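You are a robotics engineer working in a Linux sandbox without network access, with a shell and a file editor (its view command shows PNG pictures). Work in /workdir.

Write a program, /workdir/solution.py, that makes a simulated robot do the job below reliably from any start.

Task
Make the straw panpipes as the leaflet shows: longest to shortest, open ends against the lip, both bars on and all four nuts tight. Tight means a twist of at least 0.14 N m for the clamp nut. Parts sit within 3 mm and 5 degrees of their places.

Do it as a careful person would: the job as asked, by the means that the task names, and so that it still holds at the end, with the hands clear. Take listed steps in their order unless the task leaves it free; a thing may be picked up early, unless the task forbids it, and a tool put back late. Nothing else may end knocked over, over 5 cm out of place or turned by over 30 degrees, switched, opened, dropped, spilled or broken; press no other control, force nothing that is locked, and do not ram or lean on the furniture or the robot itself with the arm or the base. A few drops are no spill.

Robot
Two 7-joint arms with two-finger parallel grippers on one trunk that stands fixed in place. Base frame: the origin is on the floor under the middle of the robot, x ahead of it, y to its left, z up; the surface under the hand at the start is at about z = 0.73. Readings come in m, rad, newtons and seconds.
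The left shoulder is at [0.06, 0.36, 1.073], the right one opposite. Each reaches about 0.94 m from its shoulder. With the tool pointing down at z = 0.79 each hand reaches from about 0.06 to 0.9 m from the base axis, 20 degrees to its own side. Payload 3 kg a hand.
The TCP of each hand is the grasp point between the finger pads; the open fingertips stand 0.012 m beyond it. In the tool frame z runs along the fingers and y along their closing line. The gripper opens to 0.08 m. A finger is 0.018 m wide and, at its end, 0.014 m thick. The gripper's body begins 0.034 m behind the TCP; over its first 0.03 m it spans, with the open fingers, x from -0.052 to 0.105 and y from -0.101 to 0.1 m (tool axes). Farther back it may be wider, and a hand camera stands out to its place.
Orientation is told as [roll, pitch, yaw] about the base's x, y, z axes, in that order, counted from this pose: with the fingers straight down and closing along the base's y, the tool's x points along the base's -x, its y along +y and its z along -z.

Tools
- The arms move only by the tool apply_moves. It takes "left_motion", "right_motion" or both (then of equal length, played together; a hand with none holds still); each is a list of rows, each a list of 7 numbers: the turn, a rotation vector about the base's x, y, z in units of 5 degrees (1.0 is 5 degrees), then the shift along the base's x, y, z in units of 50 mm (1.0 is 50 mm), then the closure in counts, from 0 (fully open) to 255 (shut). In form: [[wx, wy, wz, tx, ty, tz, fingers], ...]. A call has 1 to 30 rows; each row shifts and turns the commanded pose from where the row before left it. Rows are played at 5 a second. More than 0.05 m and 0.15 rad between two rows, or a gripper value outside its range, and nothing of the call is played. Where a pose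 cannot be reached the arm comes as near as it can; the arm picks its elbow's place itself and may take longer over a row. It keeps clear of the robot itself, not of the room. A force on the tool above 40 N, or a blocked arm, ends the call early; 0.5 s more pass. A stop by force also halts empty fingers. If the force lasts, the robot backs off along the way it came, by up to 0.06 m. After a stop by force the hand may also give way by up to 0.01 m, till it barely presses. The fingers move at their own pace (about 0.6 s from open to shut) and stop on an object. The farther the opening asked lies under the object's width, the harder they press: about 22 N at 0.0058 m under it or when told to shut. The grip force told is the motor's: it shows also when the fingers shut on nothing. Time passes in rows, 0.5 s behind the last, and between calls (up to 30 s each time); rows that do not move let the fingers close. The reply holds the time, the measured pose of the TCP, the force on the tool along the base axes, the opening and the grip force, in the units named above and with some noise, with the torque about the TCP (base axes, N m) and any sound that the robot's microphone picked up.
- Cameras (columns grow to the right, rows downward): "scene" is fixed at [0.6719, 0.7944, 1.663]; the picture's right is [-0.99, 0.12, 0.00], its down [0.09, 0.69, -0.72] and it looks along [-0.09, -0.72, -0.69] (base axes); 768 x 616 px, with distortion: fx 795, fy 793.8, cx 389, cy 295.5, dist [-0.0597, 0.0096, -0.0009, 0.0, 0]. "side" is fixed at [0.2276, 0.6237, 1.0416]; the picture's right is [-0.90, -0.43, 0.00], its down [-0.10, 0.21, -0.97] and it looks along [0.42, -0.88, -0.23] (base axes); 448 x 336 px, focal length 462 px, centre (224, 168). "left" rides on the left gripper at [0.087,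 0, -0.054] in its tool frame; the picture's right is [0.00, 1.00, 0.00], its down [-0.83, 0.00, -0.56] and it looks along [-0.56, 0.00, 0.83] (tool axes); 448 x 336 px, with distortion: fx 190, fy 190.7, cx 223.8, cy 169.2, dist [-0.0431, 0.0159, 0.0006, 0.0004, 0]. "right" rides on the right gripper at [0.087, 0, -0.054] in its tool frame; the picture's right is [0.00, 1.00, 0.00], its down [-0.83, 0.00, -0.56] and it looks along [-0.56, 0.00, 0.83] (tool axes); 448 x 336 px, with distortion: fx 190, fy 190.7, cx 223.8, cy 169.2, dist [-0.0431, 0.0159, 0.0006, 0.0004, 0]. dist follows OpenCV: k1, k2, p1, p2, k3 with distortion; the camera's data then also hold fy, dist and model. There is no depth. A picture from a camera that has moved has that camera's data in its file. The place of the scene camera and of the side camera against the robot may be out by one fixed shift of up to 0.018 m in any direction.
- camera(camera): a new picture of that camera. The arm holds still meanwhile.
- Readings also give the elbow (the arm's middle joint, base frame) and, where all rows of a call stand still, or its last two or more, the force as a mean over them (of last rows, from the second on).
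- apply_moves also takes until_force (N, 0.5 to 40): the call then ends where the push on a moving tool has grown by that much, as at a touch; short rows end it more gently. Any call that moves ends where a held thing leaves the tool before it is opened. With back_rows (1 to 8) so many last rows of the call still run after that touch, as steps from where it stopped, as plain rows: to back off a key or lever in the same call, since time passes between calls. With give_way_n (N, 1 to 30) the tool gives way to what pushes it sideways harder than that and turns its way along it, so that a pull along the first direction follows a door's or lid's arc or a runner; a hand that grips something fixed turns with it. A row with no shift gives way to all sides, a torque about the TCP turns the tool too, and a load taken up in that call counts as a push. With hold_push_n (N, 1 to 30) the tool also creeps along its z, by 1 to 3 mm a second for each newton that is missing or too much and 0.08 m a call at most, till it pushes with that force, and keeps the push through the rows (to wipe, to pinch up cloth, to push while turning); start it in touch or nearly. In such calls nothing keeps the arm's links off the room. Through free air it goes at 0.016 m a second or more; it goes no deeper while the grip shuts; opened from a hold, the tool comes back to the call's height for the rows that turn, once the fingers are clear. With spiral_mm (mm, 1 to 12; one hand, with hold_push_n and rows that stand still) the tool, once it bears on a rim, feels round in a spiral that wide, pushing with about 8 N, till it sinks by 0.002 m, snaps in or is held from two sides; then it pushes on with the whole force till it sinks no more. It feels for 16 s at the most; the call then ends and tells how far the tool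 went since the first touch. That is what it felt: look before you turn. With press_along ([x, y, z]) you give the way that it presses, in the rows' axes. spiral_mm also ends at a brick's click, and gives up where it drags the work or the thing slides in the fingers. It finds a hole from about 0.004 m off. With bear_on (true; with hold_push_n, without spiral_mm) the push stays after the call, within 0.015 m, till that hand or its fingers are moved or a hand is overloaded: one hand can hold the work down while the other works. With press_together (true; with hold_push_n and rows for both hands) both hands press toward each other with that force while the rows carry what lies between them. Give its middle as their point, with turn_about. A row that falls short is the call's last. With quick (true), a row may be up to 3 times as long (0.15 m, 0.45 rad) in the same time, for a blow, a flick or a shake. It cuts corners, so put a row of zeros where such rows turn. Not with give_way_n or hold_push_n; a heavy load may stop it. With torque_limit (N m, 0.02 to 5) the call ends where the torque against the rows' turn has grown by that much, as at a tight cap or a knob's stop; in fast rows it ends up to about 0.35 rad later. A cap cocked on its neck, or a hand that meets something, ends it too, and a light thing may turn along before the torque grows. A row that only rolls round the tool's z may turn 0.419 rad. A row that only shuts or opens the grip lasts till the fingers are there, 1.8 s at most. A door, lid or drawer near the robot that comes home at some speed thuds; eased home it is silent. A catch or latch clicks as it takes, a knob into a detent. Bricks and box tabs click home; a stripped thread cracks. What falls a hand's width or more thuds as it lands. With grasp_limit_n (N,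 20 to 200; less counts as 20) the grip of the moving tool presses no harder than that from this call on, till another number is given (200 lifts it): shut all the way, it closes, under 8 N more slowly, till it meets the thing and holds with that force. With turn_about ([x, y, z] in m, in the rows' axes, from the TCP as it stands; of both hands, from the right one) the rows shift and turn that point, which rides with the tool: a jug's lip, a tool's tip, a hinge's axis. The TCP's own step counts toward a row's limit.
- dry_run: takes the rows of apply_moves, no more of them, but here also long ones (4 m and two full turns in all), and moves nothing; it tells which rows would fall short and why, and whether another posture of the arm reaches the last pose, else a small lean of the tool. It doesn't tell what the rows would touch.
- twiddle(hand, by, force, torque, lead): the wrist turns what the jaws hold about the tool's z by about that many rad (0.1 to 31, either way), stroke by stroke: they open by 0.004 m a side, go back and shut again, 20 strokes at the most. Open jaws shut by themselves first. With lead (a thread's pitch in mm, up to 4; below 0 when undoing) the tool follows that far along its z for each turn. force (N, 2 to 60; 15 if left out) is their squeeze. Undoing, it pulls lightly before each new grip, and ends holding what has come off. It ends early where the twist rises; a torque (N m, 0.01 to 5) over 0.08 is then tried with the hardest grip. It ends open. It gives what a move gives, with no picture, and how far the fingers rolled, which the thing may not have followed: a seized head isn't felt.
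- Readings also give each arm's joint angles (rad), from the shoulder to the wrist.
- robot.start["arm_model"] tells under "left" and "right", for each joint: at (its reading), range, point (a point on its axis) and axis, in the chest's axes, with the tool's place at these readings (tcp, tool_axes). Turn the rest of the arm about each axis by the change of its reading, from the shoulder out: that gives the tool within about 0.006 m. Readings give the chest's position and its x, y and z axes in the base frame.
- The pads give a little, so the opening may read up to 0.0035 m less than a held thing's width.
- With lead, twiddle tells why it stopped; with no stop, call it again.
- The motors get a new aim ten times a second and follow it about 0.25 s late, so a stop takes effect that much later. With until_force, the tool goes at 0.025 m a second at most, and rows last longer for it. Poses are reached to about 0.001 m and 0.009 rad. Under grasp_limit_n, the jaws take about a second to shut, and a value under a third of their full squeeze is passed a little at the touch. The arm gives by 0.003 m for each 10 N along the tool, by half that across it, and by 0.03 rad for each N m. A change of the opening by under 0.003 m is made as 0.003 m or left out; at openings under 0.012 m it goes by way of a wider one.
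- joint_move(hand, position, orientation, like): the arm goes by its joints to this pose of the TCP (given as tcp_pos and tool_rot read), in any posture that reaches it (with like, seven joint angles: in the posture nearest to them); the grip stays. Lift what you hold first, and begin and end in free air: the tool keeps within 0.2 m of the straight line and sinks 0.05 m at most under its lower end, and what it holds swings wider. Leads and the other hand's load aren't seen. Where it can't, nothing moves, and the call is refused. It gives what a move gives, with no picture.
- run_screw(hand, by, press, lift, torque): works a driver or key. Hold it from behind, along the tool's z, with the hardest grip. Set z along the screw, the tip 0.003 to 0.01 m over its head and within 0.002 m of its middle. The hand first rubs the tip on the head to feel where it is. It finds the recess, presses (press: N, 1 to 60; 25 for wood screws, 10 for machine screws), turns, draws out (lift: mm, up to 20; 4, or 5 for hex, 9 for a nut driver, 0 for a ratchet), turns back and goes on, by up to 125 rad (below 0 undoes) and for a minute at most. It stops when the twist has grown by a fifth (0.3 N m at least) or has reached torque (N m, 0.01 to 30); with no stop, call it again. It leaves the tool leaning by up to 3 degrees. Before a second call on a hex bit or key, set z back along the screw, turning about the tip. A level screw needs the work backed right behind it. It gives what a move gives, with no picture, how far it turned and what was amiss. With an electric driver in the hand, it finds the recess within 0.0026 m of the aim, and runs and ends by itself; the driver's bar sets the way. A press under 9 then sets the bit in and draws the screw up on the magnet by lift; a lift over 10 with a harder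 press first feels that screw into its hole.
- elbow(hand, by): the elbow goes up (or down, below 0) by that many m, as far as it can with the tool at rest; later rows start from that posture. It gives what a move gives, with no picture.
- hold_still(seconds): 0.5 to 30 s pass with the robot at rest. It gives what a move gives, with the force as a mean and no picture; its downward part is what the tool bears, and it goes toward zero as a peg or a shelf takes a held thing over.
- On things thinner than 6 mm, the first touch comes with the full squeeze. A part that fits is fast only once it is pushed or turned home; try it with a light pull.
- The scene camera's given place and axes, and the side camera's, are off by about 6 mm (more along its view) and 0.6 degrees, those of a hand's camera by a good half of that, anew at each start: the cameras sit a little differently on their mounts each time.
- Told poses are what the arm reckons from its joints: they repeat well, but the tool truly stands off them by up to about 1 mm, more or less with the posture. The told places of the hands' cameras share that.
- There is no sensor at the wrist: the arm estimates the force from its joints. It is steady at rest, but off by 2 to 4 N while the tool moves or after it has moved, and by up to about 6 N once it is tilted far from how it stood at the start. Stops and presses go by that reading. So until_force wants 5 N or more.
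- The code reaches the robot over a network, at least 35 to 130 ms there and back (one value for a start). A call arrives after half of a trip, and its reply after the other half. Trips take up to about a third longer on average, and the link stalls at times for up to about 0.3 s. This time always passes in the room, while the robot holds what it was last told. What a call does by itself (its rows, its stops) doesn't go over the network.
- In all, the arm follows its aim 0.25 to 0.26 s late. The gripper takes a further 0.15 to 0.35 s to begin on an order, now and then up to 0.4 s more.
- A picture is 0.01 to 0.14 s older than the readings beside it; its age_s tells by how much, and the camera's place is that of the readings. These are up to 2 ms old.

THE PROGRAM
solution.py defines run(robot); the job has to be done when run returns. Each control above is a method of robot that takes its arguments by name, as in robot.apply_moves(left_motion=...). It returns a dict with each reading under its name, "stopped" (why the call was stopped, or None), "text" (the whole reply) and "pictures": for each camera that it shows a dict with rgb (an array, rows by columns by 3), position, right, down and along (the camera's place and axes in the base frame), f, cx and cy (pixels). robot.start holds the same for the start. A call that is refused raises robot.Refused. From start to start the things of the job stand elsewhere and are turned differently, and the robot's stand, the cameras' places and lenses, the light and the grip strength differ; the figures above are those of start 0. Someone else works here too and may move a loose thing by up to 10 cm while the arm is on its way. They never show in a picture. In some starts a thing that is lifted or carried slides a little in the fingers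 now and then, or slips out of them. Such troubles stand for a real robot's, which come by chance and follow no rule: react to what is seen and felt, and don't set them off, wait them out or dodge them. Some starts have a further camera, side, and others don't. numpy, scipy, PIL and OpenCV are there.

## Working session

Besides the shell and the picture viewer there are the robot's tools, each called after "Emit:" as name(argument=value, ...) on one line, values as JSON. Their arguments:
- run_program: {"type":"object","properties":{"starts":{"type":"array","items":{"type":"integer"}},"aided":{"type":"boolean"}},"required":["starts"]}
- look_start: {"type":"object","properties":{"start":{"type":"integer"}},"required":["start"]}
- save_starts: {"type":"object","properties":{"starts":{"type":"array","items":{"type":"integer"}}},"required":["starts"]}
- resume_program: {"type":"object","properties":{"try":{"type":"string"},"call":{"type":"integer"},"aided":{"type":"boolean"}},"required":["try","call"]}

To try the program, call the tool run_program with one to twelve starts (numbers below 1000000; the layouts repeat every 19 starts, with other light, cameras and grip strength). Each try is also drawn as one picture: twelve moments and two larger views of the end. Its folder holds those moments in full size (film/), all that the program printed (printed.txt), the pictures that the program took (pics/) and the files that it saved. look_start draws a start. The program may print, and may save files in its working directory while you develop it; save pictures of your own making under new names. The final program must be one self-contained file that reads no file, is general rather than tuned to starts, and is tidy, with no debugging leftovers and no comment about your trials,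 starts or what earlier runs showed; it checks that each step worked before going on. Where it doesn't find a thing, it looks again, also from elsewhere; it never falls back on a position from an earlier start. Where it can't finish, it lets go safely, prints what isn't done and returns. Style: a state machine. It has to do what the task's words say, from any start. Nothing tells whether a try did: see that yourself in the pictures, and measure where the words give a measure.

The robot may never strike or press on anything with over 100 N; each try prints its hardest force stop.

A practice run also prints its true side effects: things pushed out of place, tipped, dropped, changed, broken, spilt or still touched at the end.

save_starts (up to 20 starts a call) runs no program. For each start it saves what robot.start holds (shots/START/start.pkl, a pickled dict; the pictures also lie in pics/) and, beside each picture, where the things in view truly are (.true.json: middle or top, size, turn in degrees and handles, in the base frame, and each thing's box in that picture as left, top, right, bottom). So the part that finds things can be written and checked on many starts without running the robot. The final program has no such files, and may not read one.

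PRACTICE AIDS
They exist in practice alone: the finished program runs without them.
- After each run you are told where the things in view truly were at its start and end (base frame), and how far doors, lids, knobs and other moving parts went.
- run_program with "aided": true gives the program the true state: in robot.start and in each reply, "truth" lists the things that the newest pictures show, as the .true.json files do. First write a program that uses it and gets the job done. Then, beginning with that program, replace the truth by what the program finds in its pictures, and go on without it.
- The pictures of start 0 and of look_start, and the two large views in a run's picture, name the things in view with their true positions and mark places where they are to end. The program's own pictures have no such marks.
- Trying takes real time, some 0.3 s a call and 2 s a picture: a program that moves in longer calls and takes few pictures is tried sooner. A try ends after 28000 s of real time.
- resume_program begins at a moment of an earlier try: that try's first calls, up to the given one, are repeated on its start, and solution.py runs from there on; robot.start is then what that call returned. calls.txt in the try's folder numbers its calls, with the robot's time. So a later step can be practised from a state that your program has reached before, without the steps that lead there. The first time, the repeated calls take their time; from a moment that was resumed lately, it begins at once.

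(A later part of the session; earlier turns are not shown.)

Emit:
run_program(starts=[100,101,102,103,104,105,106,107,108,109,110,111])

```text
start 100: the program ran to its end; ended at 1326 s after 1050 calls; force stops 0; side effects: none; picture: runs/045_start100/film.png
truly, at the start (base frame, m): panpipe frame middle [0.725, -0.21, 0.752], turned -90.0 degrees; long straw pipe middle [0.656, -0.491, 0.75], turned -94.0 degrees; long straw pipe middle [0.644, 0.121, 0.75], turned -90.0 degrees; long straw pipe middle [0.626, -0.615, 0.75], turned -94.0 degrees; long straw pipe middle [0.628, 0.205, 0.75], turned -90.0 degrees; long straw pipe middle [0.619, 0.037, 0.75], turned -90.0 degrees; long straw pipe middle [0.61, -0.53, 0.749], turned -94.0 degrees; long straw pipe middle [0.604, -0.005, 0.75], turned -90.0 degrees; short straw pipe middle [0.601, 0.163, 0.75], turned -90.0 degrees; short straw pipe middle [0.59, -0.571, 0.75], turned -94.0 degrees; short straw pipe middle [0.59, 0.079, 0.75], turned -90.0 degrees; short straw pipe middle [0.59, -0.445, 0.75], turned -94.0 degrees; clamp bar middle [0.529, -0.214, 0.748], turned -94.0 degrees; clamp bar middle [0.573, -0.217, 0.748], turned -94.0 degrees; clamp nut middle [0.74, 0.043, 0.743], turned 112.0 degrees; clamp nut middle [0.799, -0.488, 0.743], turned -94.0 degrees
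truly, at the end (base frame, m): panpipe frame middle [0.689, -0.212, 0.752], turned -95.0 degrees; long straw pipe middle [0.733, -0.095, 0.748], turned -94.0 degrees; long straw pipe middle [0.719, -0.118, 0.748], turned -95.0 degrees; long straw pipe middle [0.707, -0.141, 0.748], turned -94.0 degrees; long straw pipe middle [0.7, -0.165, 0.748], turned -94.0 degrees; long straw pipe middle [0.689, -0.188, 0.748], turned -94.0 degrees; long straw pipe middle [0.679, -0.212, 0.748], turned -94.0 degrees; long straw pipe middle [0.671, -0.235, 0.748], turned -94.0 degrees; short straw pipe middle [0.665, -0.259, 0.748], turned -95.0 degrees; short straw pipe middle [0.657, -0.282, 0.748], turned -94.0 degrees; short straw pipe middle [0.65, -0.305, 0.748], turned -95.0 degrees; short straw pipe middle [0.646, -0.329, 0.748], turned -95.0 degrees; clamp bar middle [0.629, -0.207, 0.759], turned -95.0 degrees; clamp bar middle [0.722, -0.215, 0.759], turned -113.0 degrees; clamp nut middle [0.784, -0.071, 0.771], turned 116.0 degrees; clamp nut middle [0.616, -0.355, 0.771], turned -119.0 degrees
The rear left nut is tight: 0.41 N m.
The front left nut is tight: 0.48 N m.
The rear right nut is tight: 0.33 N m.
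The front right nut is tight: 0.44 N m.
The panpipes are finished.

start 101: the program ran to its end; ended at 1298 s after 1030 calls; force stops 0; side effects: none; picture: runs/045_start101/film.png
truly, at the start (base frame, m): panpipe frame middle [0.724, -0.22, 0.752], turned -90.0 degrees; long straw pipe middle [0.656, -0.477, 0.75], turned -90.0 degrees; long straw pipe middle [0.643, 0.121, 0.75], turned -90.0 degrees; long straw pipe middle [0.633, -0.603, 0.75], turned -90.0 degrees; long straw pipe middle [0.628, 0.205, 0.75], turned -90.0 degrees; long straw pipe middle [0.619, 0.037, 0.75], turned -90.0 degrees; long straw pipe middle [0.612, -0.519, 0.749], turned -90.0 degrees; long straw pipe middle [0.604, -0.005, 0.75], turned -90.0 degrees; short straw pipe middle [0.6, 0.163, 0.75], turned -90.0 degrees; short straw pipe middle [0.595, -0.561, 0.75], turned -90.0 degrees; short straw pipe middle [0.589, 0.079, 0.75], turned -90.0 degrees; short straw pipe middle [0.587, -0.435, 0.75], turned -90.0 degrees; clamp bar middle [0.538, -0.219, 0.748], turned -90.0 degrees; clamp bar middle [0.582, -0.218, 0.748], turned -90.0 degrees; clamp nut middle [0.714, 0.001, 0.743], turned -51.0 degrees; clamp nut middle [0.798, -0.465, 0.743], turned -90.0 degrees
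truly, at the end (base frame, m): panpipe frame middle [0.694, -0.221, 0.752], turned -95.0 degrees; long straw pipe middle [0.739, -0.105, 0.748], turned -96.0 degrees; long straw pipe middle [0.726, -0.128, 0.748], turned -96.0 degrees; long straw pipe middle [0.713, -0.151, 0.748], turned -95.0 degrees; long straw pipe middle [0.705, -0.174, 0.748], turned -96.0 degrees; long straw pipe middle [0.694, -0.197, 0.748], turned -95.0 degrees; long straw pipe middle [0.684, -0.22, 0.748], turned -96.0 degrees; long straw pipe middle [0.675, -0.244, 0.748], turned -96.0 degrees; short straw pipe middle [0.669, -0.267, 0.748], turned -95.0 degrees; short straw pipe middle [0.66, -0.29, 0.748], turned -96.0 degrees; short straw pipe middle [0.654, -0.314, 0.748], turned -95.0 degrees; short straw pipe middle [0.649, -0.338, 0.748], turned -95.0 degrees; clamp bar middle [0.633, -0.217, 0.759], turned -95.0 degrees; clamp bar middle [0.728, -0.224, 0.759], turned -114.0 degrees; clamp nut middle [0.791, -0.082, 0.771], turned -53.0 degrees; clamp nut middle [0.619, -0.363, 0.771], turned -117.0 degrees
The rear left nut is tight: 0.34 N m.
The front left nut is tight: 0.40 N m.
The rear right nut is tight: 0.33 N m.
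The front right nut is tight: 0.33 N m.
The panpipes are finished.

start 102: the program ran to its end; ended at 1186 s after 954 calls; force stops 0; side effects: none; picture: runs/045_start102/film.png
truly, at the start (base frame, m): panpipe frame middle [0.724, -0.32, 0.752], turned -90.0 degrees; long straw pipe middle [0.653, -0.583, 0.75], turned -89.0 degrees; long straw pipe middle [0.643, 0.021, 0.75], turned -90.0 degrees; long straw pipe middle [0.632, -0.709, 0.75], turned -89.0 degrees; long straw pipe middle [0.628, 0.105, 0.75], turned -90.0 degrees; long straw pipe middle [0.619, -0.063, 0.75], turned -90.0 degrees; long straw pipe middle [0.61, -0.625, 0.749], turned -89.0 degrees; long straw pipe middle [0.604, -0.105, 0.75], turned -90.0 degrees; short straw pipe middle [0.6, 0.063, 0.75], turned -90.0 degrees; short straw pipe middle [0.593, -0.668, 0.75], turned -89.0 degrees; short straw pipe middle [0.59, -0.021, 0.75], turned -90.0 degrees; short straw pipe middle [0.584, -0.542, 0.75], turned -89.0 degrees; clamp bar middle [0.543, -0.319, 0.748], turned -90.0 degrees; clamp bar middle [0.587, -0.319, 0.748], turned -90.0 degrees; clamp nut middle [0.809, -0.064, 0.743], turned 77.0 degrees; clamp nut middle [0.806, -0.537, 0.743], turned 40.0 degrees
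truly, at the end (base frame, m): panpipe frame middle [0.69, -0.324, 0.752], turned -94.0 degrees; long straw pipe middle [0.734, -0.207, 0.748], turned -94.0 degrees; long straw pipe middle [0.72, -0.23, 0.748], turned -94.0 degrees; long straw pipe middle [0.708, -0.253, 0.748], turned -94.0 degrees; long straw pipe middle [0.701, -0.277, 0.748], turned -94.0 degrees; long straw pipe middle [0.69, -0.3, 0.748], turned -94.0 degrees; long straw pipe middle [0.68, -0.324, 0.748], turned 85.0 degrees; long straw pipe middle [0.671, -0.347, 0.748], turned -94.0 degrees; short straw pipe middle [0.666, -0.37, 0.748], turned -95.0 degrees; short straw pipe middle [0.658, -0.394, 0.748], turned -94.0 degrees; short straw pipe middle [0.651, -0.417, 0.748], turned -95.0 degrees; short straw pipe middle [0.647, -0.441, 0.748], turned -94.0 degrees; clamp bar middle [0.63, -0.319, 0.759], turned -94.0 degrees; clamp bar middle [0.723, -0.325, 0.759], turned -113.0 degrees; clamp nut middle [0.641, -0.172, 0.771], turned 69.0 degrees; clamp nut middle [0.618, -0.467, 0.771], turned 5.0 degrees
The rear left nut is tight: 0.31 N m.
The front left nut is tight: 0.47 N m.
The rear right nut is tight: 0.33 N m.
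The front right nut is tight: 0.24 N m.
The panpipes are finished.

start 103: the program ran to its end; ended at 477 s after 279 calls; force stops 0; side effects: none; picture: runs/045_start103/film.png
truly, at the start (base frame, m): panpipe frame middle [0.722, -0.233, 0.752], turned -90.0 degrees; long straw pipe middle [0.653, -0.481, 0.75], turned -87.0 degrees; long straw pipe middle [0.643, 0.121, 0.75], turned -90.0 degrees; long straw pipe middle [0.637, -0.608, 0.75], turned -87.0 degrees; long straw pipe middle [0.628, 0.205, 0.75], turned -90.0 degrees; long straw pipe middle [0.619, 0.037, 0.75], turned -90.0 degrees; long straw pipe middle [0.611, -0.526, 0.749], turned -87.0 degrees; long straw pipe middle [0.604, -0.005, 0.75], turned -90.0 degrees; short straw pipe middle [0.6, 0.163, 0.75], turned -90.0 degrees; short straw pipe middle [0.596, -0.569, 0.75], turned -87.0 degrees; short straw pipe middle [0.589, 0.079, 0.75], turned -90.0 degrees; short straw pipe middle [0.582, -0.443, 0.75], turned -87.0 degrees; clamp bar middle [0.525, -0.217, 0.748], turned -87.0 degrees; clamp bar middle [0.569, -0.215, 0.748], turned -87.0 degrees; clamp nut middle [0.727, 0.004, 0.743], turned -87.0 degrees; clamp nut middle [0.737, -0.436, 0.743], turned -95.0 degrees
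truly, at the end (base frame, m): panpipe frame middle [0.681, -0.232, 0.752], turned -90.0 degrees; long straw pipe middle [0.709, -0.111, 0.749], turned 90.0 degrees; long straw pipe middle [0.703, -0.136, 0.748], turned -90.0 degrees; long straw pipe middle [0.637, -0.608, 0.75], turned -87.0 degrees; long straw pipe middle [0.628, 0.205, 0.75], turned -90.0 degrees; long straw pipe middle [0.619, 0.037, 0.75], turned -90.0 degrees; long straw pipe middle [0.611, -0.526, 0.749], turned -87.0 degrees; long straw pipe middle [0.604, -0.005, 0.75], turned -90.0 degrees; short straw pipe middle [0.6, 0.163, 0.75], turned -90.0 degrees; short straw pipe middle [0.596, -0.569, 0.75], turned -87.0 degrees; short straw pipe middle [0.589, 0.079, 0.75], turned -90.0 degrees; short straw pipe middle [0.582, -0.443, 0.75], turned -87.0 degrees; clamp bar middle [0.519, -0.216, 0.748], turned -89.0 degrees; clamp bar middle [0.563, -0.216, 0.748], turned -89.0 degrees; clamp nut middle [0.727, 0.004, 0.743], turned -87.0 degrees; clamp nut middle [0.737, -0.436, 0.743], turned -95.0 degrees
fetch_straw: the yellow straw is nowhere within reach
fetch_straw: the yellow straw is nowhere within reach
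fetch_straw: the yellow straw is nowhere within reach
fetch_straw: the yellow straw is nowhere within reach
fetch_straw: the yellow straw is nowhere within reach
fetch_straw: the yellow straw is nowhere within reach
fetch_straw: the yellow straw is nowhere within reach
fetch_straw: the yellow straw is nowhere within reach
Giving up: too many tries (straw, 2).
Not done: 9 straws, the white bar, the black bar, the rear left nut, the front left nut, the rear right nut, the front right nut.

start 104: the program ran to its end; ended at 1454 s after 1063 calls; force stops 0; side effects: none; picture: runs/045_start104/film.png
truly, at the start (base frame, m): panpipe frame middle [0.724, -0.22, 0.752], turned -90.0 degrees; long straw pipe middle [0.656, -0.477, 0.75], turned -90.0 degrees; long straw pipe middle [0.643, 0.121, 0.75], turned -90.0 degrees; long straw pipe middle [0.633, -0.603, 0.75], turned -90.0 degrees; long straw pipe middle [0.628, 0.205, 0.75], turned -90.0 degrees; long straw pipe middle [0.619, 0.037, 0.75], turned -90.0 degrees; long straw pipe middle [0.612, -0.519, 0.749], turned -90.0 degrees; long straw pipe middle [0.604, -0.005, 0.75], turned -90.0 degrees; short straw pipe middle [0.6, 0.163, 0.75], turned -90.0 degrees; short straw pipe middle [0.595, -0.561, 0.75], turned -90.0 degrees; short straw pipe middle [0.589, 0.079, 0.75], turned -90.0 degrees; short straw pipe middle [0.587, -0.435, 0.75], turned -90.0 degrees; clamp bar middle [0.526, -0.224, 0.748], turned -89.0 degrees; clamp bar middle [0.57, -0.223, 0.748], turned -89.0 degrees; clamp nut middle [0.786, 0.041, 0.743], turned 144.0 degrees; clamp nut middle [0.727, -0.433, 0.743], turned 117.0 degrees
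truly, at the end (base frame, m): panpipe frame middle [0.679, -0.217, 0.752], turned -90.0 degrees; long straw pipe middle [0.714, -0.097, 0.748], turned -90.0 degrees; long straw pipe middle [0.701, -0.121, 0.748], turned -90.0 degrees; long straw pipe middle [0.692, -0.145, 0.748], turned -90.0 degrees; long straw pipe middle [0.686, -0.169, 0.748], turned -90.0 degrees; long straw pipe middle [0.678, -0.193, 0.748], turned -90.0 degrees; long straw pipe middle [0.67, -0.217, 0.748], turned -90.0 degrees; long straw pipe middle [0.663, -0.241, 0.748], turned -91.0 degrees; short straw pipe middle [0.659, -0.265, 0.748], turned 8.0 degrees; short straw pipe middle [0.653, -0.289, 0.748], turned 90.0 degrees; short straw pipe middle [0.647, -0.313, 0.748], turned -91.0 degrees; short straw pipe middle [0.645, -0.337, 0.748], turned -90.0 degrees; clamp bar middle [0.619, -0.216, 0.759], turned -90.0 degrees; clamp bar middle [0.713, -0.217, 0.759], turned -109.0 degrees; clamp nut middle [0.763, -0.069, 0.771], turned 105.0 degrees; clamp nut middle [0.663, -0.365, 0.771], turned 98.0 degrees
The rear left nut is tight: 0.39 N m.
The front left nut is tight: 0.34 N m.
The rear right nut is tight: 0.33 N m.
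The front right nut is tight: 0.37 N m.
The panpipes are finished.

start 105: the program ran to its end; ended at 1576 s after 1135 calls; force stops 0; side effects: none; picture: runs/045_start105/film.png
truly, at the start (base frame, m): panpipe frame middle [0.774, -0.22, 0.752], turned -90.0 degrees; long straw pipe middle [0.71, -0.505, 0.75], turned -90.0 degrees; long straw pipe middle [0.693, 0.121, 0.75], turned -90.0 degrees; long straw pipe middle [0.687, -0.631, 0.75], turned -90.0 degrees; long straw pipe middle [0.678, 0.205, 0.75], turned -90.0 degrees; long straw pipe middle [0.669, 0.037, 0.75], turned -90.0 degrees; long straw pipe middle [0.666, -0.547, 0.749], turned -90.0 degrees; long straw pipe middle [0.654, -0.005, 0.75], turned -90.0 degrees; short straw pipe middle [0.65, 0.163, 0.75], turned -90.0 degrees; short straw pipe middle [0.648, -0.589, 0.75], turned -90.0 degrees; short straw pipe middle [0.639, 0.079, 0.75], turned -90.0 degrees; short straw pipe middle [0.642, -0.463, 0.75], turned -90.0 degrees; clamp bar middle [0.592, -0.223, 0.748], turned -91.0 degrees; clamp bar middle [0.636, -0.224, 0.748], turned -91.0 degrees; clamp nut middle [0.789, 0.051, 0.743], turned 61.0 degrees; clamp nut middle [0.852, -0.494, 0.743], turned -90.0 degrees
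truly, at the end (base frame, m): panpipe frame middle [0.731, -0.221, 0.752], turned -92.0 degrees; long straw pipe middle [0.768, -0.102, 0.748], turned -92.0 degrees; long straw pipe middle [0.756, -0.126, 0.748], turned -91.0 degrees; long straw pipe middle [0.745, -0.15, 0.748], turned -91.0 degrees; long straw pipe middle [0.74, -0.174, 0.748], turned -92.0 degrees; long straw pipe middle [0.73, -0.198, 0.748], turned -92.0 degrees; long straw pipe middle [0.721, -0.221, 0.748], turned -176.0 degrees; long straw pipe middle [0.713, -0.245, 0.748], turned -170.0 degrees; short straw pipe middle [0.708, -0.269, 0.748], turned -92.0 degrees; short straw pipe middle [0.702, -0.292, 0.748], turned -91.0 degrees; short straw pipe middle [0.697, -0.317, 0.748], turned -91.0 degrees; short straw pipe middle [0.694, -0.34, 0.748], turned -91.0 degrees; clamp bar middle [0.67, -0.22, 0.759], turned -91.0 degrees; clamp bar middle [0.764, -0.223, 0.759], turned -110.0 degrees; clamp nut middle [0.818, -0.075, 0.771], turned 30.0 degrees; clamp nut middle [0.666, -0.368, 0.771], turned -104.0 degrees
The rear left nut is tight: 0.44 N m.
The front left nut is tight: 0.33 N m.
The rear right nut is tight: 0.38 N m.
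The front right nut is tight: 0.42 N m.
The panpipes are finished.

start 106: the program ran to its end; ended at 1278 s after 1019 calls; force stops 0; side effects: none; picture: runs/045_start106/film.png
truly, at the start (base frame, m): panpipe frame middle [0.724, -0.27, 0.752], turned -90.0 degrees; long straw pipe middle [0.656, -0.527, 0.75], turned -90.0 degrees; long straw pipe middle [0.643, 0.071, 0.75], turned -90.0 degrees; long straw pipe middle [0.633, -0.653, 0.75], turned -90.0 degrees; long straw pipe middle [0.628, 0.155, 0.75], turned -90.0 degrees; long straw pipe middle [0.619, -0.013, 0.75], turned -90.0 degrees; long straw pipe middle [0.612, -0.569, 0.749], turned -90.0 degrees; long straw pipe middle [0.604, -0.055, 0.75], turned -90.0 degrees; short straw pipe middle [0.6, 0.113, 0.75], turned -90.0 degrees; short straw pipe middle [0.595, -0.611, 0.75], turned -90.0 degrees; short straw pipe middle [0.589, 0.029, 0.75], turned -90.0 degrees; short straw pipe middle [0.587, -0.485, 0.75], turned -90.0 degrees; clamp bar middle [0.533, -0.27, 0.748], turned -90.0 degrees; clamp bar middle [0.577, -0.27, 0.748], turned -90.0 degrees; clamp nut middle [0.72, -0.018, 0.743], turned -136.0 degrees; clamp nut middle [0.739, -0.487, 0.743], turned -1.0 degrees
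truly, at the end (base frame, m): panpipe frame middle [0.69, -0.272, 0.752], turned -94.0 degrees; long straw pipe middle [0.732, -0.155, 0.748], turned -94.0 degrees; long straw pipe middle [0.718, -0.177, 0.748], turned -94.0 degrees; long straw pipe middle [0.707, -0.201, 0.748], turned -94.0 degrees; long straw pipe middle [0.7, -0.224, 0.748], turned -94.0 degrees; long straw pipe middle [0.689, -0.247, 0.748], turned -94.0 degrees; long straw pipe middle [0.679, -0.271, 0.748], turned -94.0 degrees; long straw pipe middle [0.671, -0.295, 0.748], turned -94.0 degrees; short straw pipe middle [0.665, -0.319, 0.748], turned -94.0 degrees; short straw pipe middle [0.658, -0.342, 0.748], turned 86.0 degrees; short straw pipe middle [0.651, -0.366, 0.748], turned 28.0 degrees; short straw pipe middle [0.647, -0.389, 0.748], turned -94.0 degrees; clamp bar middle [0.629, -0.268, 0.759], turned -94.0 degrees; clamp bar middle [0.723, -0.275, 0.759], turned -112.0 degrees; clamp nut middle [0.783, -0.13, 0.771], turned -137.0 degrees; clamp nut middle [0.663, -0.418, 0.771], turned -24.0 degrees
The rear left nut is tight: 0.35 N m.
The front left nut is tight: 0.45 N m.
The rear right nut is tight: 0.31 N m.
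The front right nut is tight: 0.44 N m.
The panpipes are finished.

start 107: the program ran to its end; ended at 1375 s after 1053 calls; force stops 0; side effects: none; picture: runs/045_start107/film.png
truly, at the start (base frame, m): panpipe frame middle [0.724, -0.17, 0.752], turned -90.0 degrees; long straw pipe middle [0.656, -0.427, 0.75], turned -90.0 degrees; long straw pipe middle [0.644, 0.171, 0.75], turned -90.0 degrees; long straw pipe middle [0.633, -0.553, 0.75], turned -90.0 degrees; long straw pipe middle [0.628, 0.255, 0.75], turned -90.0 degrees; long straw pipe middle [0.619, 0.087, 0.75], turned -90.0 degrees; long straw pipe middle [0.612, -0.469, 0.749], turned -90.0 degrees; long straw pipe middle [0.604, 0.045, 0.75], turned -90.0 degrees; short straw pipe middle [0.601, 0.213, 0.75], turned -90.0 degrees; short straw pipe middle [0.595, -0.511, 0.75], turned -90.0 degrees; short straw pipe middle [0.59, 0.129, 0.75], turned -90.0 degrees; short straw pipe middle [0.587, -0.385, 0.75], turned -90.0 degrees; clamp bar middle [0.533, -0.17, 0.748], turned -90.0 degrees; clamp bar middle [0.577, -0.17, 0.748], turned -90.0 degrees; clamp nut middle [0.837, 0.079, 0.74], turned -82.0 degrees; clamp nut middle [0.781, -0.386, 0.743], turned 12.0 degrees
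truly, at the end (base frame, m): panpipe frame middle [0.694, -0.172, 0.752], turned -95.0 degrees; long straw pipe middle [0.739, -0.056, 0.748], turned -95.0 degrees; long straw pipe middle [0.725, -0.079, 0.748], turned -95.0 degrees; long straw pipe middle [0.712, -0.102, 0.748], turned -95.0 degrees; long straw pipe middle [0.704, -0.125, 0.748], turned -95.0 degrees; long straw pipe middle [0.694, -0.148, 0.748], turned -95.0 degrees; long straw pipe middle [0.684, -0.171, 0.748], turned -95.0 degrees; long straw pipe middle [0.674, -0.194, 0.748], turned -95.0 degrees; short straw pipe middle [0.669, -0.219, 0.748], turned -95.0 degrees; short straw pipe middle [0.66, -0.242, 0.748], turned -95.0 degrees; short straw pipe middle [0.653, -0.265, 0.748], turned -95.0 degrees; short straw pipe middle [0.649, -0.289, 0.748], turned -95.0 degrees; clamp bar middle [0.633, -0.168, 0.759], turned -95.0 degrees; clamp bar middle [0.726, -0.175, 0.759], turned -114.0 degrees; clamp nut middle [0.646, -0.019, 0.771], turned -79.0 degrees; clamp nut middle [0.619, -0.314, 0.771], turned 10.0 degrees
The rear left nut is tight: 0.28 N m.
The front left nut is tight: 0.31 N m.
The rear right nut is tight: 0.37 N m.
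The front right nut is tight: 0.32 N m.
The panpipes are finished.

start 108: the program ran to its end; ended at 1411 s after 1109 calls; force stops 0; side effects: none; picture: runs/045_start108/film.png
truly, at the start (base frame, m): panpipe frame middle [0.724, -0.32, 0.752], turned -90.0 degrees; long straw pipe middle [0.656, -0.577, 0.75], turned -90.0 degrees; long straw pipe middle [0.643, 0.021, 0.75], turned -90.0 degrees; long straw pipe middle [0.633, -0.703, 0.75], turned -90.0 degrees; long straw pipe middle [0.628, 0.105, 0.75], turned -90.0 degrees; long straw pipe middle [0.619, -0.063, 0.75], turned -90.0 degrees; long straw pipe middle [0.612, -0.619, 0.749], turned -90.0 degrees; long straw pipe middle [0.604, -0.105, 0.75], turned -90.0 degrees; short straw pipe middle [0.6, 0.063, 0.75], turned -90.0 degrees; short straw pipe middle [0.595, -0.661, 0.75], turned -90.0 degrees; short straw pipe middle [0.59, -0.021, 0.75], turned -90.0 degrees; short straw pipe middle [0.587, -0.535, 0.75], turned -90.0 degrees; clamp bar middle [0.542, -0.319, 0.748], turned -90.0 degrees; clamp bar middle [0.586, -0.318, 0.748], turned -90.0 degrees; clamp nut middle [0.827, -0.077, 0.738], turned -14.0 degrees; clamp nut middle [0.802, -0.549, 0.743], turned 135.0 degrees
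truly, at the end (base frame, m): panpipe frame middle [0.685, -0.325, 0.752], turned -93.0 degrees; long straw pipe middle [0.725, -0.208, 0.748], turned -93.0 degrees; long straw pipe middle [0.712, -0.231, 0.748], turned -93.0 degrees; long straw pipe middle [0.7, -0.255, 0.748], turned -93.0 degrees; long straw pipe middle [0.694, -0.278, 0.748], turned -93.0 degrees; long straw pipe middle [0.684, -0.302, 0.748], turned -93.0 degrees; long straw pipe middle [0.675, -0.325, 0.748], turned -93.0 degrees; long straw pipe middle [0.667, -0.349, 0.748], turned -93.0 degrees; short straw pipe middle [0.662, -0.373, 0.748], turned -93.0 degrees; short straw pipe middle [0.655, -0.397, 0.748], turned -93.0 degrees; short straw pipe middle [0.649, -0.42, 0.748], turned -93.0 degrees; short straw pipe middle [0.645, -0.444, 0.748], turned -93.0 degrees; clamp bar middle [0.624, -0.323, 0.759], turned -93.0 degrees; clamp bar middle [0.718, -0.328, 0.759], turned -111.0 degrees; clamp nut middle [0.631, -0.175, 0.771], turned 23.0 degrees; clamp nut middle [0.617, -0.47, 0.771], turned 106.0 degrees
The rear left nut is tight: 0.40 N m.
The front left nut is tight: 0.36 N m.
The rear right nut is tight: 0.34 N m.
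The front right nut is tight: 0.48 N m.
The panpipes are finished.

start 109: the program ran to its end; ended at 1244 s after 971 calls; force stops 0; side effects: none; picture: runs/045_start109/film.png
truly, at the start (base frame, m): panpipe frame middle [0.723, -0.288, 0.752], turned -90.0 degrees; long straw pipe middle [0.654, -0.558, 0.75], turned -87.0 degrees; long straw pipe middle [0.643, 0.071, 0.75], turned -90.0 degrees; long straw pipe middle [0.637, -0.685, 0.75], turned -87.0 degrees; long straw pipe middle [0.628, 0.155, 0.75], turned -90.0 degrees; long straw pipe middle [0.619, -0.013, 0.75], turned -90.0 degrees; long straw pipe middle [0.612, -0.603, 0.749], turned -87.0 degrees; long straw pipe middle [0.604, -0.055, 0.75], turned -90.0 degrees; short straw pipe middle [0.6, 0.113, 0.75], turned -90.0 degrees; short straw pipe middle [0.597, -0.645, 0.75], turned -87.0 degrees; short straw pipe middle [0.589, 0.029, 0.75], turned -90.0 degrees; short straw pipe middle [0.583, -0.52, 0.75], turned -87.0 degrees; clamp bar middle [0.533, -0.263, 0.748], turned -90.0 degrees; clamp bar middle [0.577, -0.263, 0.748], turned -90.0 degrees; clamp nut middle [0.807, -0.006, 0.743], turned -104.0 degrees; clamp nut middle [0.791, -0.571, 0.743], turned 5.0 degrees
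truly, at the end (base frame, m): panpipe frame middle [0.684, -0.29, 0.752], turned -92.0 degrees; long straw pipe middle [0.723, -0.171, 0.748], turned -92.0 degrees; long straw pipe middle [0.71, -0.195, 0.748], turned -92.0 degrees; long straw pipe middle [0.699, -0.218, 0.748], turned -92.0 degrees; long straw pipe middle [0.692, -0.242, 0.748], turned -92.0 degrees; long straw pipe middle [0.683, -0.266, 0.748], turned -92.0 degrees; long straw pipe middle [0.674, -0.289, 0.748], turned -92.0 degrees; long straw pipe middle [0.666, -0.313, 0.748], turned -92.0 degrees; short straw pipe middle [0.662, -0.337, 0.748], turned -92.0 degrees; short straw pipe middle [0.655, -0.36, 0.748], turned 88.0 degrees; short straw pipe middle [0.649, -0.385, 0.748], turned -92.0 degrees; short straw pipe middle [0.646, -0.409, 0.748], turned -93.0 degrees; clamp bar middle [0.623, -0.288, 0.759], turned -92.0 degrees; clamp bar middle [0.718, -0.291, 0.759], turned -110.0 degrees; clamp nut middle [0.628, -0.14, 0.771], turned -106.0 degrees; clamp nut middle [0.618, -0.436, 0.771], turned -15.0 degrees
The rear left nut is tight: 0.35 N m.
The front left nut is tight: 0.43 N m.
The rear right nut is tight: 0.36 N m.
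The front right nut is tight: 0.34 N m.
The panpipes are finished.

start 110: the program ran to its end; ended at 1361 s after 1076 calls; force stops 0; side effects: none; picture: runs/045_start110/film.png
truly, at the start (base frame, m): panpipe frame middle [0.724, -0.22, 0.752], turned -90.0 degrees; long straw pipe middle [0.656, -0.477, 0.75], turned -90.0 degrees; long straw pipe middle [0.643, 0.121, 0.75], turned -90.0 degrees; long straw pipe middle [0.633, -0.603, 0.75], turned -90.0 degrees; long straw pipe middle [0.628, 0.205, 0.75], turned -90.0 degrees; long straw pipe middle [0.619, 0.037, 0.75], turned -90.0 degrees; long straw pipe middle [0.612, -0.519, 0.749], turned -90.0 degrees; long straw pipe middle [0.604, -0.005, 0.75], turned -90.0 degrees; short straw pipe middle [0.6, 0.163, 0.75], turned -90.0 degrees; short straw pipe middle [0.595, -0.561, 0.75], turned -90.0 degrees; short straw pipe middle [0.589, 0.079, 0.75], turned -90.0 degrees; short straw pipe middle [0.587, -0.435, 0.75], turned -90.0 degrees; clamp bar middle [0.54, -0.224, 0.748], turned -90.0 degrees; clamp bar middle [0.584, -0.225, 0.748], turned -90.0 degrees; clamp nut middle [0.783, 0.009, 0.743], turned 170.0 degrees; clamp nut middle [0.758, -0.43, 0.743], turned 88.0 degrees
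truly, at the end (base frame, m): panpipe frame middle [0.689, -0.221, 0.752], turned -95.0 degrees; long straw pipe middle [0.733, -0.105, 0.748], turned -95.0 degrees; long straw pipe middle [0.719, -0.127, 0.748], turned -95.0 degrees; long straw pipe middle [0.706, -0.15, 0.748], turned -95.0 degrees; long straw pipe middle [0.7, -0.174, 0.748], turned -95.0 degrees; long straw pipe middle [0.689, -0.197, 0.748], turned -95.0 degrees; long straw pipe middle [0.679, -0.221, 0.748], turned -95.0 degrees; long straw pipe middle [0.67, -0.243, 0.748], turned -95.0 degrees; short straw pipe middle [0.664, -0.267, 0.748], turned -95.0 degrees; short straw pipe middle [0.656, -0.29, 0.748], turned -94.0 degrees; short straw pipe middle [0.649, -0.314, 0.748], turned -94.0 degrees; short straw pipe middle [0.644, -0.338, 0.748], turned -94.0 degrees; clamp bar middle [0.628, -0.217, 0.759], turned -95.0 degrees; clamp bar middle [0.722, -0.225, 0.759], turned -113.0 degrees; clamp nut middle [0.64, -0.068, 0.771], turned 108.0 degrees; clamp nut middle [0.615, -0.363, 0.771], turned 63.0 degrees
The rear left nut is tight: 0.39 N m.
The front left nut is tight: 0.32 N m.
The rear right nut is tight: 0.35 N m.
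The front right nut is tight: 0.31 N m.
The panpipes are finished.

start 111: the program ran to its end; ended at 1337 s after 1008 calls; force stops 0; side effects: none; picture: runs/045_start111/film.png
truly, at the start (base frame, m): panpipe frame middle [0.724, -0.17, 0.752], turned -90.0 degrees; long straw pipe middle [0.66, -0.438, 0.75], turned -89.0 degrees; long straw pipe middle [0.643, 0.171, 0.75], turned -90.0 degrees; long straw pipe middle [0.64, -0.564, 0.75], turned -89.0 degrees; long straw pipe middle [0.628, 0.255, 0.75], turned -90.0 degrees; long straw pipe middle [0.619, 0.087, 0.75], turned -90.0 degrees; long straw pipe middle [0.617, -0.48, 0.749], turned -89.0 degrees; long straw pipe middle [0.604, 0.045, 0.75], turned -90.0 degrees; short straw pipe middle [0.6, 0.213, 0.75], turned -90.0 degrees; short straw pipe middle [0.601, -0.523, 0.75], turned -89.0 degrees; short straw pipe middle [0.589, 0.129, 0.75], turned -90.0 degrees; short straw pipe middle [0.591, -0.397, 0.75], turned -89.0 degrees; clamp bar middle [0.533, -0.17, 0.748], turned -90.0 degrees; clamp bar middle [0.577, -0.17, 0.748], turned -90.0 degrees; clamp nut middle [0.722, 0.088, 0.743], turned -11.0 degrees; clamp nut middle [0.789, -0.402, 0.743], turned -166.0 degrees
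truly, at the end (base frame, m): panpipe frame middle [0.683, -0.168, 0.752], turned -92.0 degrees; long straw pipe middle [0.722, -0.05, 0.748], turned -93.0 degrees; long straw pipe middle [0.71, -0.073, 0.748], turned -92.0 degrees; long straw pipe middle [0.697, -0.097, 0.748], turned -93.0 degrees; long straw pipe middle [0.693, -0.12, 0.748], turned -93.0 degrees; long straw pipe middle [0.683, -0.144, 0.748], turned -93.0 degrees; long straw pipe middle [0.673, -0.168, 0.748], turned -93.0 degrees; long straw pipe middle [0.665, -0.191, 0.748], turned -93.0 degrees; short straw pipe middle [0.66, -0.216, 0.748], turned -92.0 degrees; short straw pipe middle [0.653, -0.239, 0.748], turned -93.0 degrees; short straw pipe middle [0.647, -0.263, 0.748], turned 87.0 degrees; short straw pipe middle [0.644, -0.286, 0.748], turned -92.0 degrees; clamp bar middle [0.623, -0.165, 0.759], turned -92.0 degrees; clamp bar middle [0.716, -0.17, 0.759], turned -111.0 degrees; clamp nut middle [0.773, -0.024, 0.771], turned -68.0 degrees; clamp nut middle [0.661, -0.315, 0.771], turned -172.0 degrees
The rear left nut is tight: 0.41 N m.
The front left nut is tight: 0.47 N m.
The rear right nut is tight: 0.41 N m.
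The front right nut is tight: 0.35 N m.
The panpipes are finished.
```

View /workdir/runs/045_start103/film.png

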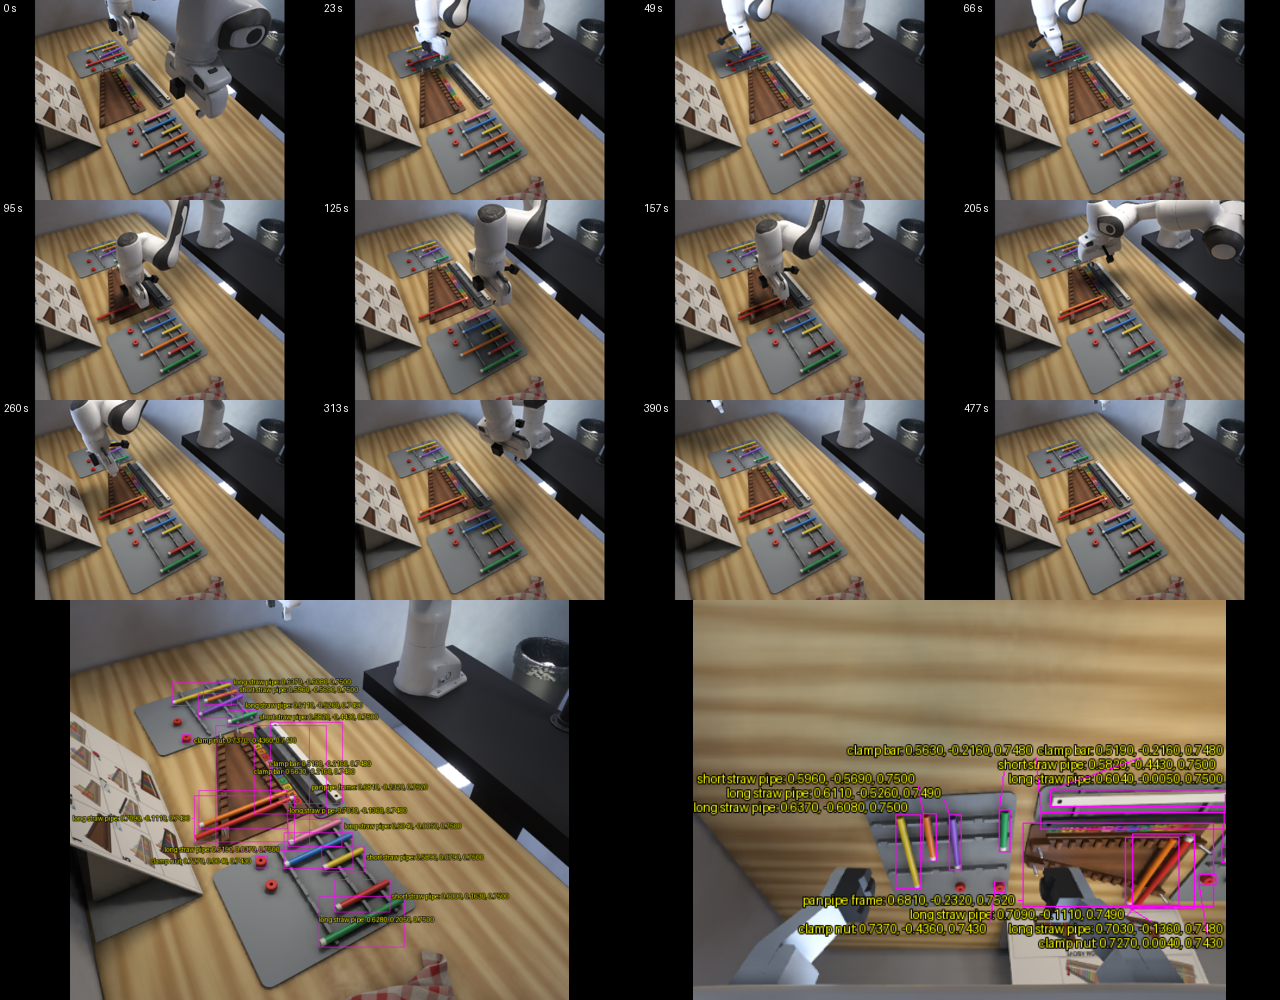

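```bash
cd /workdir && ls runs/045_start103 && ls runs/045_start103/pics | grep png | wc -l && head -150 runs/045_start103/calls.txt | cut -c1-150; ls dev
```

```text
calls.txt
film
film.png
pics
printed.txt
solution.py
112
1 2.6 s apply_moves
2 4.0 s apply_moves
3 4.0 s camera
4 6.0 s apply_moves
5 6.1 s camera
6 9.0 s apply_moves
7 9.1 s camera
8 11.4 s apply_moves
9 11.5 s camera
10 15.3 s apply_moves
11 15.4 s camera
12 17.7 s apply_moves
13 17.8 s camera
14 20.0 s apply_moves
15 20.1 s camera
16 23.0 s apply_moves
17 23.1 s camera
18 24.7 s apply_moves
19 25.1 s camera
20 26.4 s apply_moves
21 26.5 s camera
22 27.8 s apply_moves
23 31.4 s apply_moves
24 34.4 s apply_moves
25 35.2 s apply_moves
26 36.8 s apply_moves
27 38.0 s apply_moves
28 38.1 s camera
29 40.8 s apply_moves
30 40.8 s camera
31 42.9 s apply_moves
32 43.0 s camera
33 48.8 s apply_moves
34 49.8 s apply_moves
35 49.8 s camera
36 55.1 s apply_moves
37 55.2 s camera
38 57.9 s apply_moves
39 57.9 s camera
40 60.2 s apply_moves
41 60.2 s camera
42 66.1 s apply_moves
43 67.1 s apply_moves
44 67.2 s camera
45 68.5 s apply_moves
46 71.0 s apply_moves
47 72.6 s apply_moves
48 74.6 s apply_moves
49 76.2 s apply_moves
50 81.9 s apply_moves
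51 82.0 s camera
52 83.1 s apply_moves
53 86.1 s apply_moves
54 87.2 s apply_moves
55 88.6 s apply_moves
56 90.2 s apply_moves
57 90.3 s camera
58 92.1 s apply_moves
59 95.0 s apply_moves
60 97.8 s apply_moves
61 99.1 s apply_moves
62 100.9 s apply_moves
63 101.0 s camera
64 102.9 s apply_moves
65 105.7 s apply_moves
66 108.2 s apply_moves
67 109.6 s apply_moves
68 111.4 s apply_moves
69 111.4 s camera
70 113.3 s apply_moves
71 116.1 s apply_moves
72 118.7 s apply_moves
73 120.1 s apply_moves
74 121.8 s apply_moves
75 121.9 s camera
76 125.3 s apply_moves
77 125.3 s camera
78 127.6 s apply_moves
79 127.7 s camera
80 129.6 s apply_moves
81 132.3 s apply_moves
82 133.9 s apply_moves
83 136.1 s apply_moves
84 137.7 s apply_moves
85 139.8 s apply_moves
86 139.9 s camera
87 141.0 s apply_moves
88 144.0 s apply_moves
89 145.0 s apply_moves
90 146.5 s apply_moves
91 148.4 s apply_moves
92 148.4 s camera
93 150.4 s apply_moves
94 153.2 s apply_moves
95 156.0 s apply_moves
96 157.3 s apply_moves
97 159.1 s apply_moves
98 159.2 s camera
99 160.8 s apply_moves
100 163.6 s apply_moves
101 166.5 s apply_moves
102 167.9 s apply_moves
103 169.4 s apply_moves
104 169.5 s camera
105 174.1 s apply_moves
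106 174.1 s camera
107 178.5 s apply_moves
108 178.6 s camera
109 181.4 s apply_moves
110 181.5 s camera
111 184.2 s apply_moves
112 184.2 s camera
113 187.2 s apply_moves
114 187.3 s camera
115 192.1 s apply_moves
116 192.2 s camera
117 194.8 s apply_moves
118 199.2 s apply_moves
119 199.4 s camera
120 201.1 s apply_moves
121 201.2 s camera
122 205.0 s apply_moves
123 205.1 s camera
124 208.0 s apply_moves
125 208.1 s camera
126 210.4 s apply_moves
127 210.5 s camera
128 213.3 s apply_moves
129 213.4 s camera
130 215.2 s apply_moves
131 215.3 s camera
132 218.3 s apply_moves
133 218.4 s camera
134 221.3 s apply_moves
135 224.5 s apply_moves
136 224.6 s camera
137 226.3 s apply_moves
138 226.4 s camera
139 229.1 s apply_moves
140 229.2 s camera
141 233.3 s apply_moves
142 233.4 s camera
143 236.2 s apply_moves
144 236.3 s camera
145 238.9 s apply_moves
146 239.1 s camera
147 242.1 s apply_moves
148 242.2 s camera
149 246.8 s apply_moves
150 246.9 s camera
ang.py
build.py
c0.npy
c1.npy
chk.py
crop.py
ex.py
ex2.py
exp_stroke.py
exp_stroke2.py
exp_tight.py
final_v1.py
geo.py
gt.py
hooks.py
mont.py
off.py
pr.sh
seats.py
sub.py
sum.py
tt.py
tw.py
```

```bash
cd /workdir && ls runs/045_start103/pics | grep png | tr '\n' ' '; cat dev/mont.py; cat dev/hooks.py; cat runs/045_start103/pics/$(ls runs/045_start103/pics | grep json | tail -1)
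```

```text
000_left.png 000_right.png 000_scene.png 000_side.png 003_right.png 006_right.png 008_right.png 011_right.png 013_right.png 016_right.png 018_right.png 021_right.png 023_right.png 025_right.png 034_right.png 036_right.png 039_right.png 043_right.png 046_right.png 048_right.png 051_right.png 055_right.png 064_right.png 071_right.png 079_right.png 086_right.png 093_right.png 096_right.png 098_right.png 107_right.png 114_right.png 121_right.png 128_right.png 130_right.png 133_right.png 135_right.png 137_right.png 139_right.png 142_right.png 145_left.png 147_left.png 150_left.png 152_left.png 154_left.png 156_left.png 158_left.png 161_left.png 164_right.png 166_right.png 168_right.png 171_right.png 173_right.png 175_right.png 177_right.png 180_right.png 183_left.png 186_right.png 189_right.png 191_right.png 193_right.png 195_right.png 197_right.png 200_right.png 202_right.png 205_left.png 209_right.png 211_right.png 213_right.png 215_right.png 217_right.png 219_right.png 222_right.png 224_right.png 227_left.png 231_right.png 233_right.png 235_right.png 237_right.png 239_right.png 241_right.png 244_right.png 246_right.png 249_left.png 252_right.png 255_right.png 257_right.png 259_right.png 261_right.png 263_right.png 265_right.png 268_right.png 271_left.png 274_right.png 276_right.png 278_right.png 281_right.png 283_right.png 285_right.png 287_right.png 289_right.png 292_left.png 296_right.png 298_right.png 300_right.png 302_right.png 304_right.png 306_right.png 308_right.png 311_right.png 314_left.png 317_right.png 319_right.png import sys,cv2,glob,numpy as np
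d=sys.argv[1]; a=int(sys.argv[2]); b=int(sys.argv[3]); n=int(sys.argv[4]) if len(sys.argv)>4 else 4; f=float(sys.argv[5]) if len(sys.argv)>5 else 1
F=[x for x in sorted(glob.glob(f'/workdir/runs/{d}*/pics/*.png')) if '000_' not in x][a:b]
ims=[]
for x in F:
    m=cv2.resize(cv2.imread(x),(int(448*f),int(336*f)),interpolation=cv2.INTER_CUBIC); m=(255*(m/255.)**0.7).astype(np.uint8)
    cv2.putText(m,x.split('/')[-1][:-4],(5,m.shape[0]-5),0,0.5,(0,255,255),1); ims.append(m)
while len(ims)%n: ims.append(ims[0]*0)
cv2.imwrite('/tmp/m.png',np.vstack([np.hstack(ims[i:i+n]) for i in range(0,len(ims),n)]))


# ======== DEV HOOKS (not part of the final program) ========
import pickle, time, traceback, os
np.set_printoptions(precision=4, suppress=True, linewidth=200)
DEV = dict(calls=0, views=[], truth=None, snaps={}, t=0, moves=[], state=None)
import builtins
_LOGF = open('log.txt', 'w')
def print(*a, **k):
    builtins.print(*a, file=_LOGF); _LOGF.flush()
    t = ' '.join(map(str, a))
    if t.startswith(('Giving', 'Not done', 'The panp', 'calls', 'Traceback')): builtins.print(t[-700:])
class _Robot:
    def __init__(s, r): s.r = r; s.start = r.start; s.Refused = r.Refused
    def __getattr__(s, k):
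        f = getattr(s.r, k)
        def call(**a):
            o = f(**a); DEV['calls'] += 1
            if 't' in o: DEV['t'] = o['t']
            if o.get('truth'): DEV['truth'] = o['truth']
            j = DEV.get('job')
            if j and j.arm and k != 'camera':
                n = j.arm.name; DEV['moves'].append((DEV['calls'], DEV['state'], n, j.arm.pose.copy(), j.arm.opening, {q: o.get(n + '_' + q) for q in ('tcp_pos', 'tool_rot', 'contact_force', 'torque', 'grip_width', 'joint angles')}, o.get('stopped'), np.array(a.get(n + '_motion', [[0] * 7])).sum(0), o.get('truth')))
            if o.get('stopped'): print('   STOP', DEV['calls'], o['stopped'][:110])
            for l in o['text'].split('\n'):
                if 'sound' in l or 'heard' in l: print('   SOUND', DEV['calls'], l[:150])
            return o
        return call
_look = Arm.look
def look(s):
    pic = s.robot.camera(camera=s.name)["pictures"][s.name]
    a = (dict(pic), s.tcp, float(s.read("grip_width")), s.correction.copy(), s.wood)
    v = View(*a); v.n = DEV['calls']
    b = dict(pic); b.pop('rgb'); DEV['views'].append((DEV['calls'], s.name, b, *a[1:], DEV['job'].frame if DEV['job'].frame is None else DEV['job'].frame.copy(), DEV['state'], DEV['job'].part, DEV['truth'], s.reply.get(s.name + '_torque'), s.reply.get(s.name + '_contact_force')))
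    return v
Arm.look = look
def _fmt(o):
    if isinstance(o, np.ndarray): return str(np.round(o * 1000, 1).tolist())
    if isinstance(o, (tuple, list)): return '(' + ' '.join(_fmt(x) for x in o) + ')'
    if isinstance(o, (float, np.floating)): return '%.1f' % (o * 1000)
    return str(o)
def _logged(name):
    f = globals()[name]
    def g(*a, **k):
        o = f(*a, **k); print('    ', DEV['calls'], name, _fmt(o)[:150]); return o
    globals()[name] = g
for _n in LOG: _logged(_n)
_see = Job.see_nut_on_stud
def _see2(s, stud):
    o = _see(s, stud); print('    ', DEV['calls'], 'nut on stud, off', _fmt(o[:3] - s.nut_on_stud(stud)[:3]), _fmt(o[3:]), 'turned', s.turned[stud]); return o
Job.see_nut_on_stud = _see2
def _state(name):
    f = getattr(Job, name)
    def g(s):
        DEV['state'] = name
        d = {k: v for k, v in s.__dict__.items() if k not in ('arms', 'arm', 'overviews', 'find_frame')}
        DEV['snaps'][DEV['calls']] = pickle.dumps((name, d, [{k: v for k, v in a.__dict__.items() if k not in ('robot', 'reply')} for a in s.arms], s.arm and s.arm.name))
        print('[%d t=%.0f] %s %s %s' % (DEV['calls'], DEV['t'], name, s.part, s.arm and s.arm.name), _fmt(s.frame) if name in ('fetch_straw', 'fetch_bar', 'fetch_nut', 'finish', 'square_frame') else '')
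        if name in ('seat_straw', 'finish', 'fetch_bar', 'fetch_nut'): print('     gaps', _fmt(np.array(s.gaps)))
        if name in STOP_AT and (STOP_AT[name] is None or STOP_AT[name] == s.part): return None
        return f(s)
    g.__name__ = name; setattr(Job, name, g)
for _n in 'find_frame inspect recover draw_frame_in square_frame finish fetch_straw set_straw_aside lay_straw seat_straw fetch_bar set_bar_aside roll_bar_over lay_bar fetch_nut set_nut_aside start_nut check_nut run_nut_down tighten_nut'.split():
    if hasattr(Job, _n): _state(_n)
def run(robot):
    r = _Robot(robot)
    try:
        if RESUME:
            R = min(RESUME, key=lambda x: abs(x[2] - robot.start['t']))
            name, d, arms, cur = pickle.loads(pickle.load(open(R[0], 'rb'))[R[1]])
            DEV['calls'] = R[1]
            st = dict(pickle.load(open('/workdir/shots/0/start.pkl', 'rb'))); st0 = dict(st); st.update(r.hold_still(seconds=0.5)); r.start = st
            j = Job(r); j.__dict__.update(d)
            for a, x in zip(j.arms, arms):
                a.__dict__.update(x)
                if a.name == cur: j.arm = a
            j.find_frame = getattr(j, name); r.start = st0
        else: j = Job(r)
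        DEV['job'] = j
        j.__dict__.setdefault('put_aside', [])
        j.run()
    except Exception: traceback.print_exc(); print(traceback.format_exc())
    finally:
        pickle.dump(DEV['views'], open('views.pkl', 'wb')); pickle.dump(DEV['snaps'], open('snaps.pkl', 'wb')); pickle.dump(DEV['moves'], open('moves.pkl', 'wb'))
        print('calls', DEV['calls'], 't', DEV['t'], 'cpu %.0f' % time.process_time())
{"position": [0.6231, -0.2324, 0.9492], "right": [0.0018, 1.0, 0.0051], "down": [0.915, -0.0037, 0.4034], "along": [0.4034, 0.0039, -0.915], "f": 190.0, "cx": 223.8, "cy": 169.2, "fy": 190.7, "dist": [-0.0431, 0.0159, 0.0006, 0.0004, 0], "model": "radial", "age_s": 0.016}
```

```bash
cd /workdir && python3 - <<'E'
import cv2,numpy as np
d='runs/045_start103/pics/'
N=['034_right','043_right','064_right','071_right','079_right','086_right','093_right','130_right','133_right','135_right','137_right','139_right']
ims=[]
for n in N:
    m=cv2.imread(d+n+'.png'); cv2.putText(m,n,(5,330),0,0.5,(0,255,255),1); ims.append(m)
cv2.imwrite('/tmp/m.png',np.vstack([np.hstack(ims[i:i+4]) for i in range(0,12,4)]))
E
```

```text
(no output)
```

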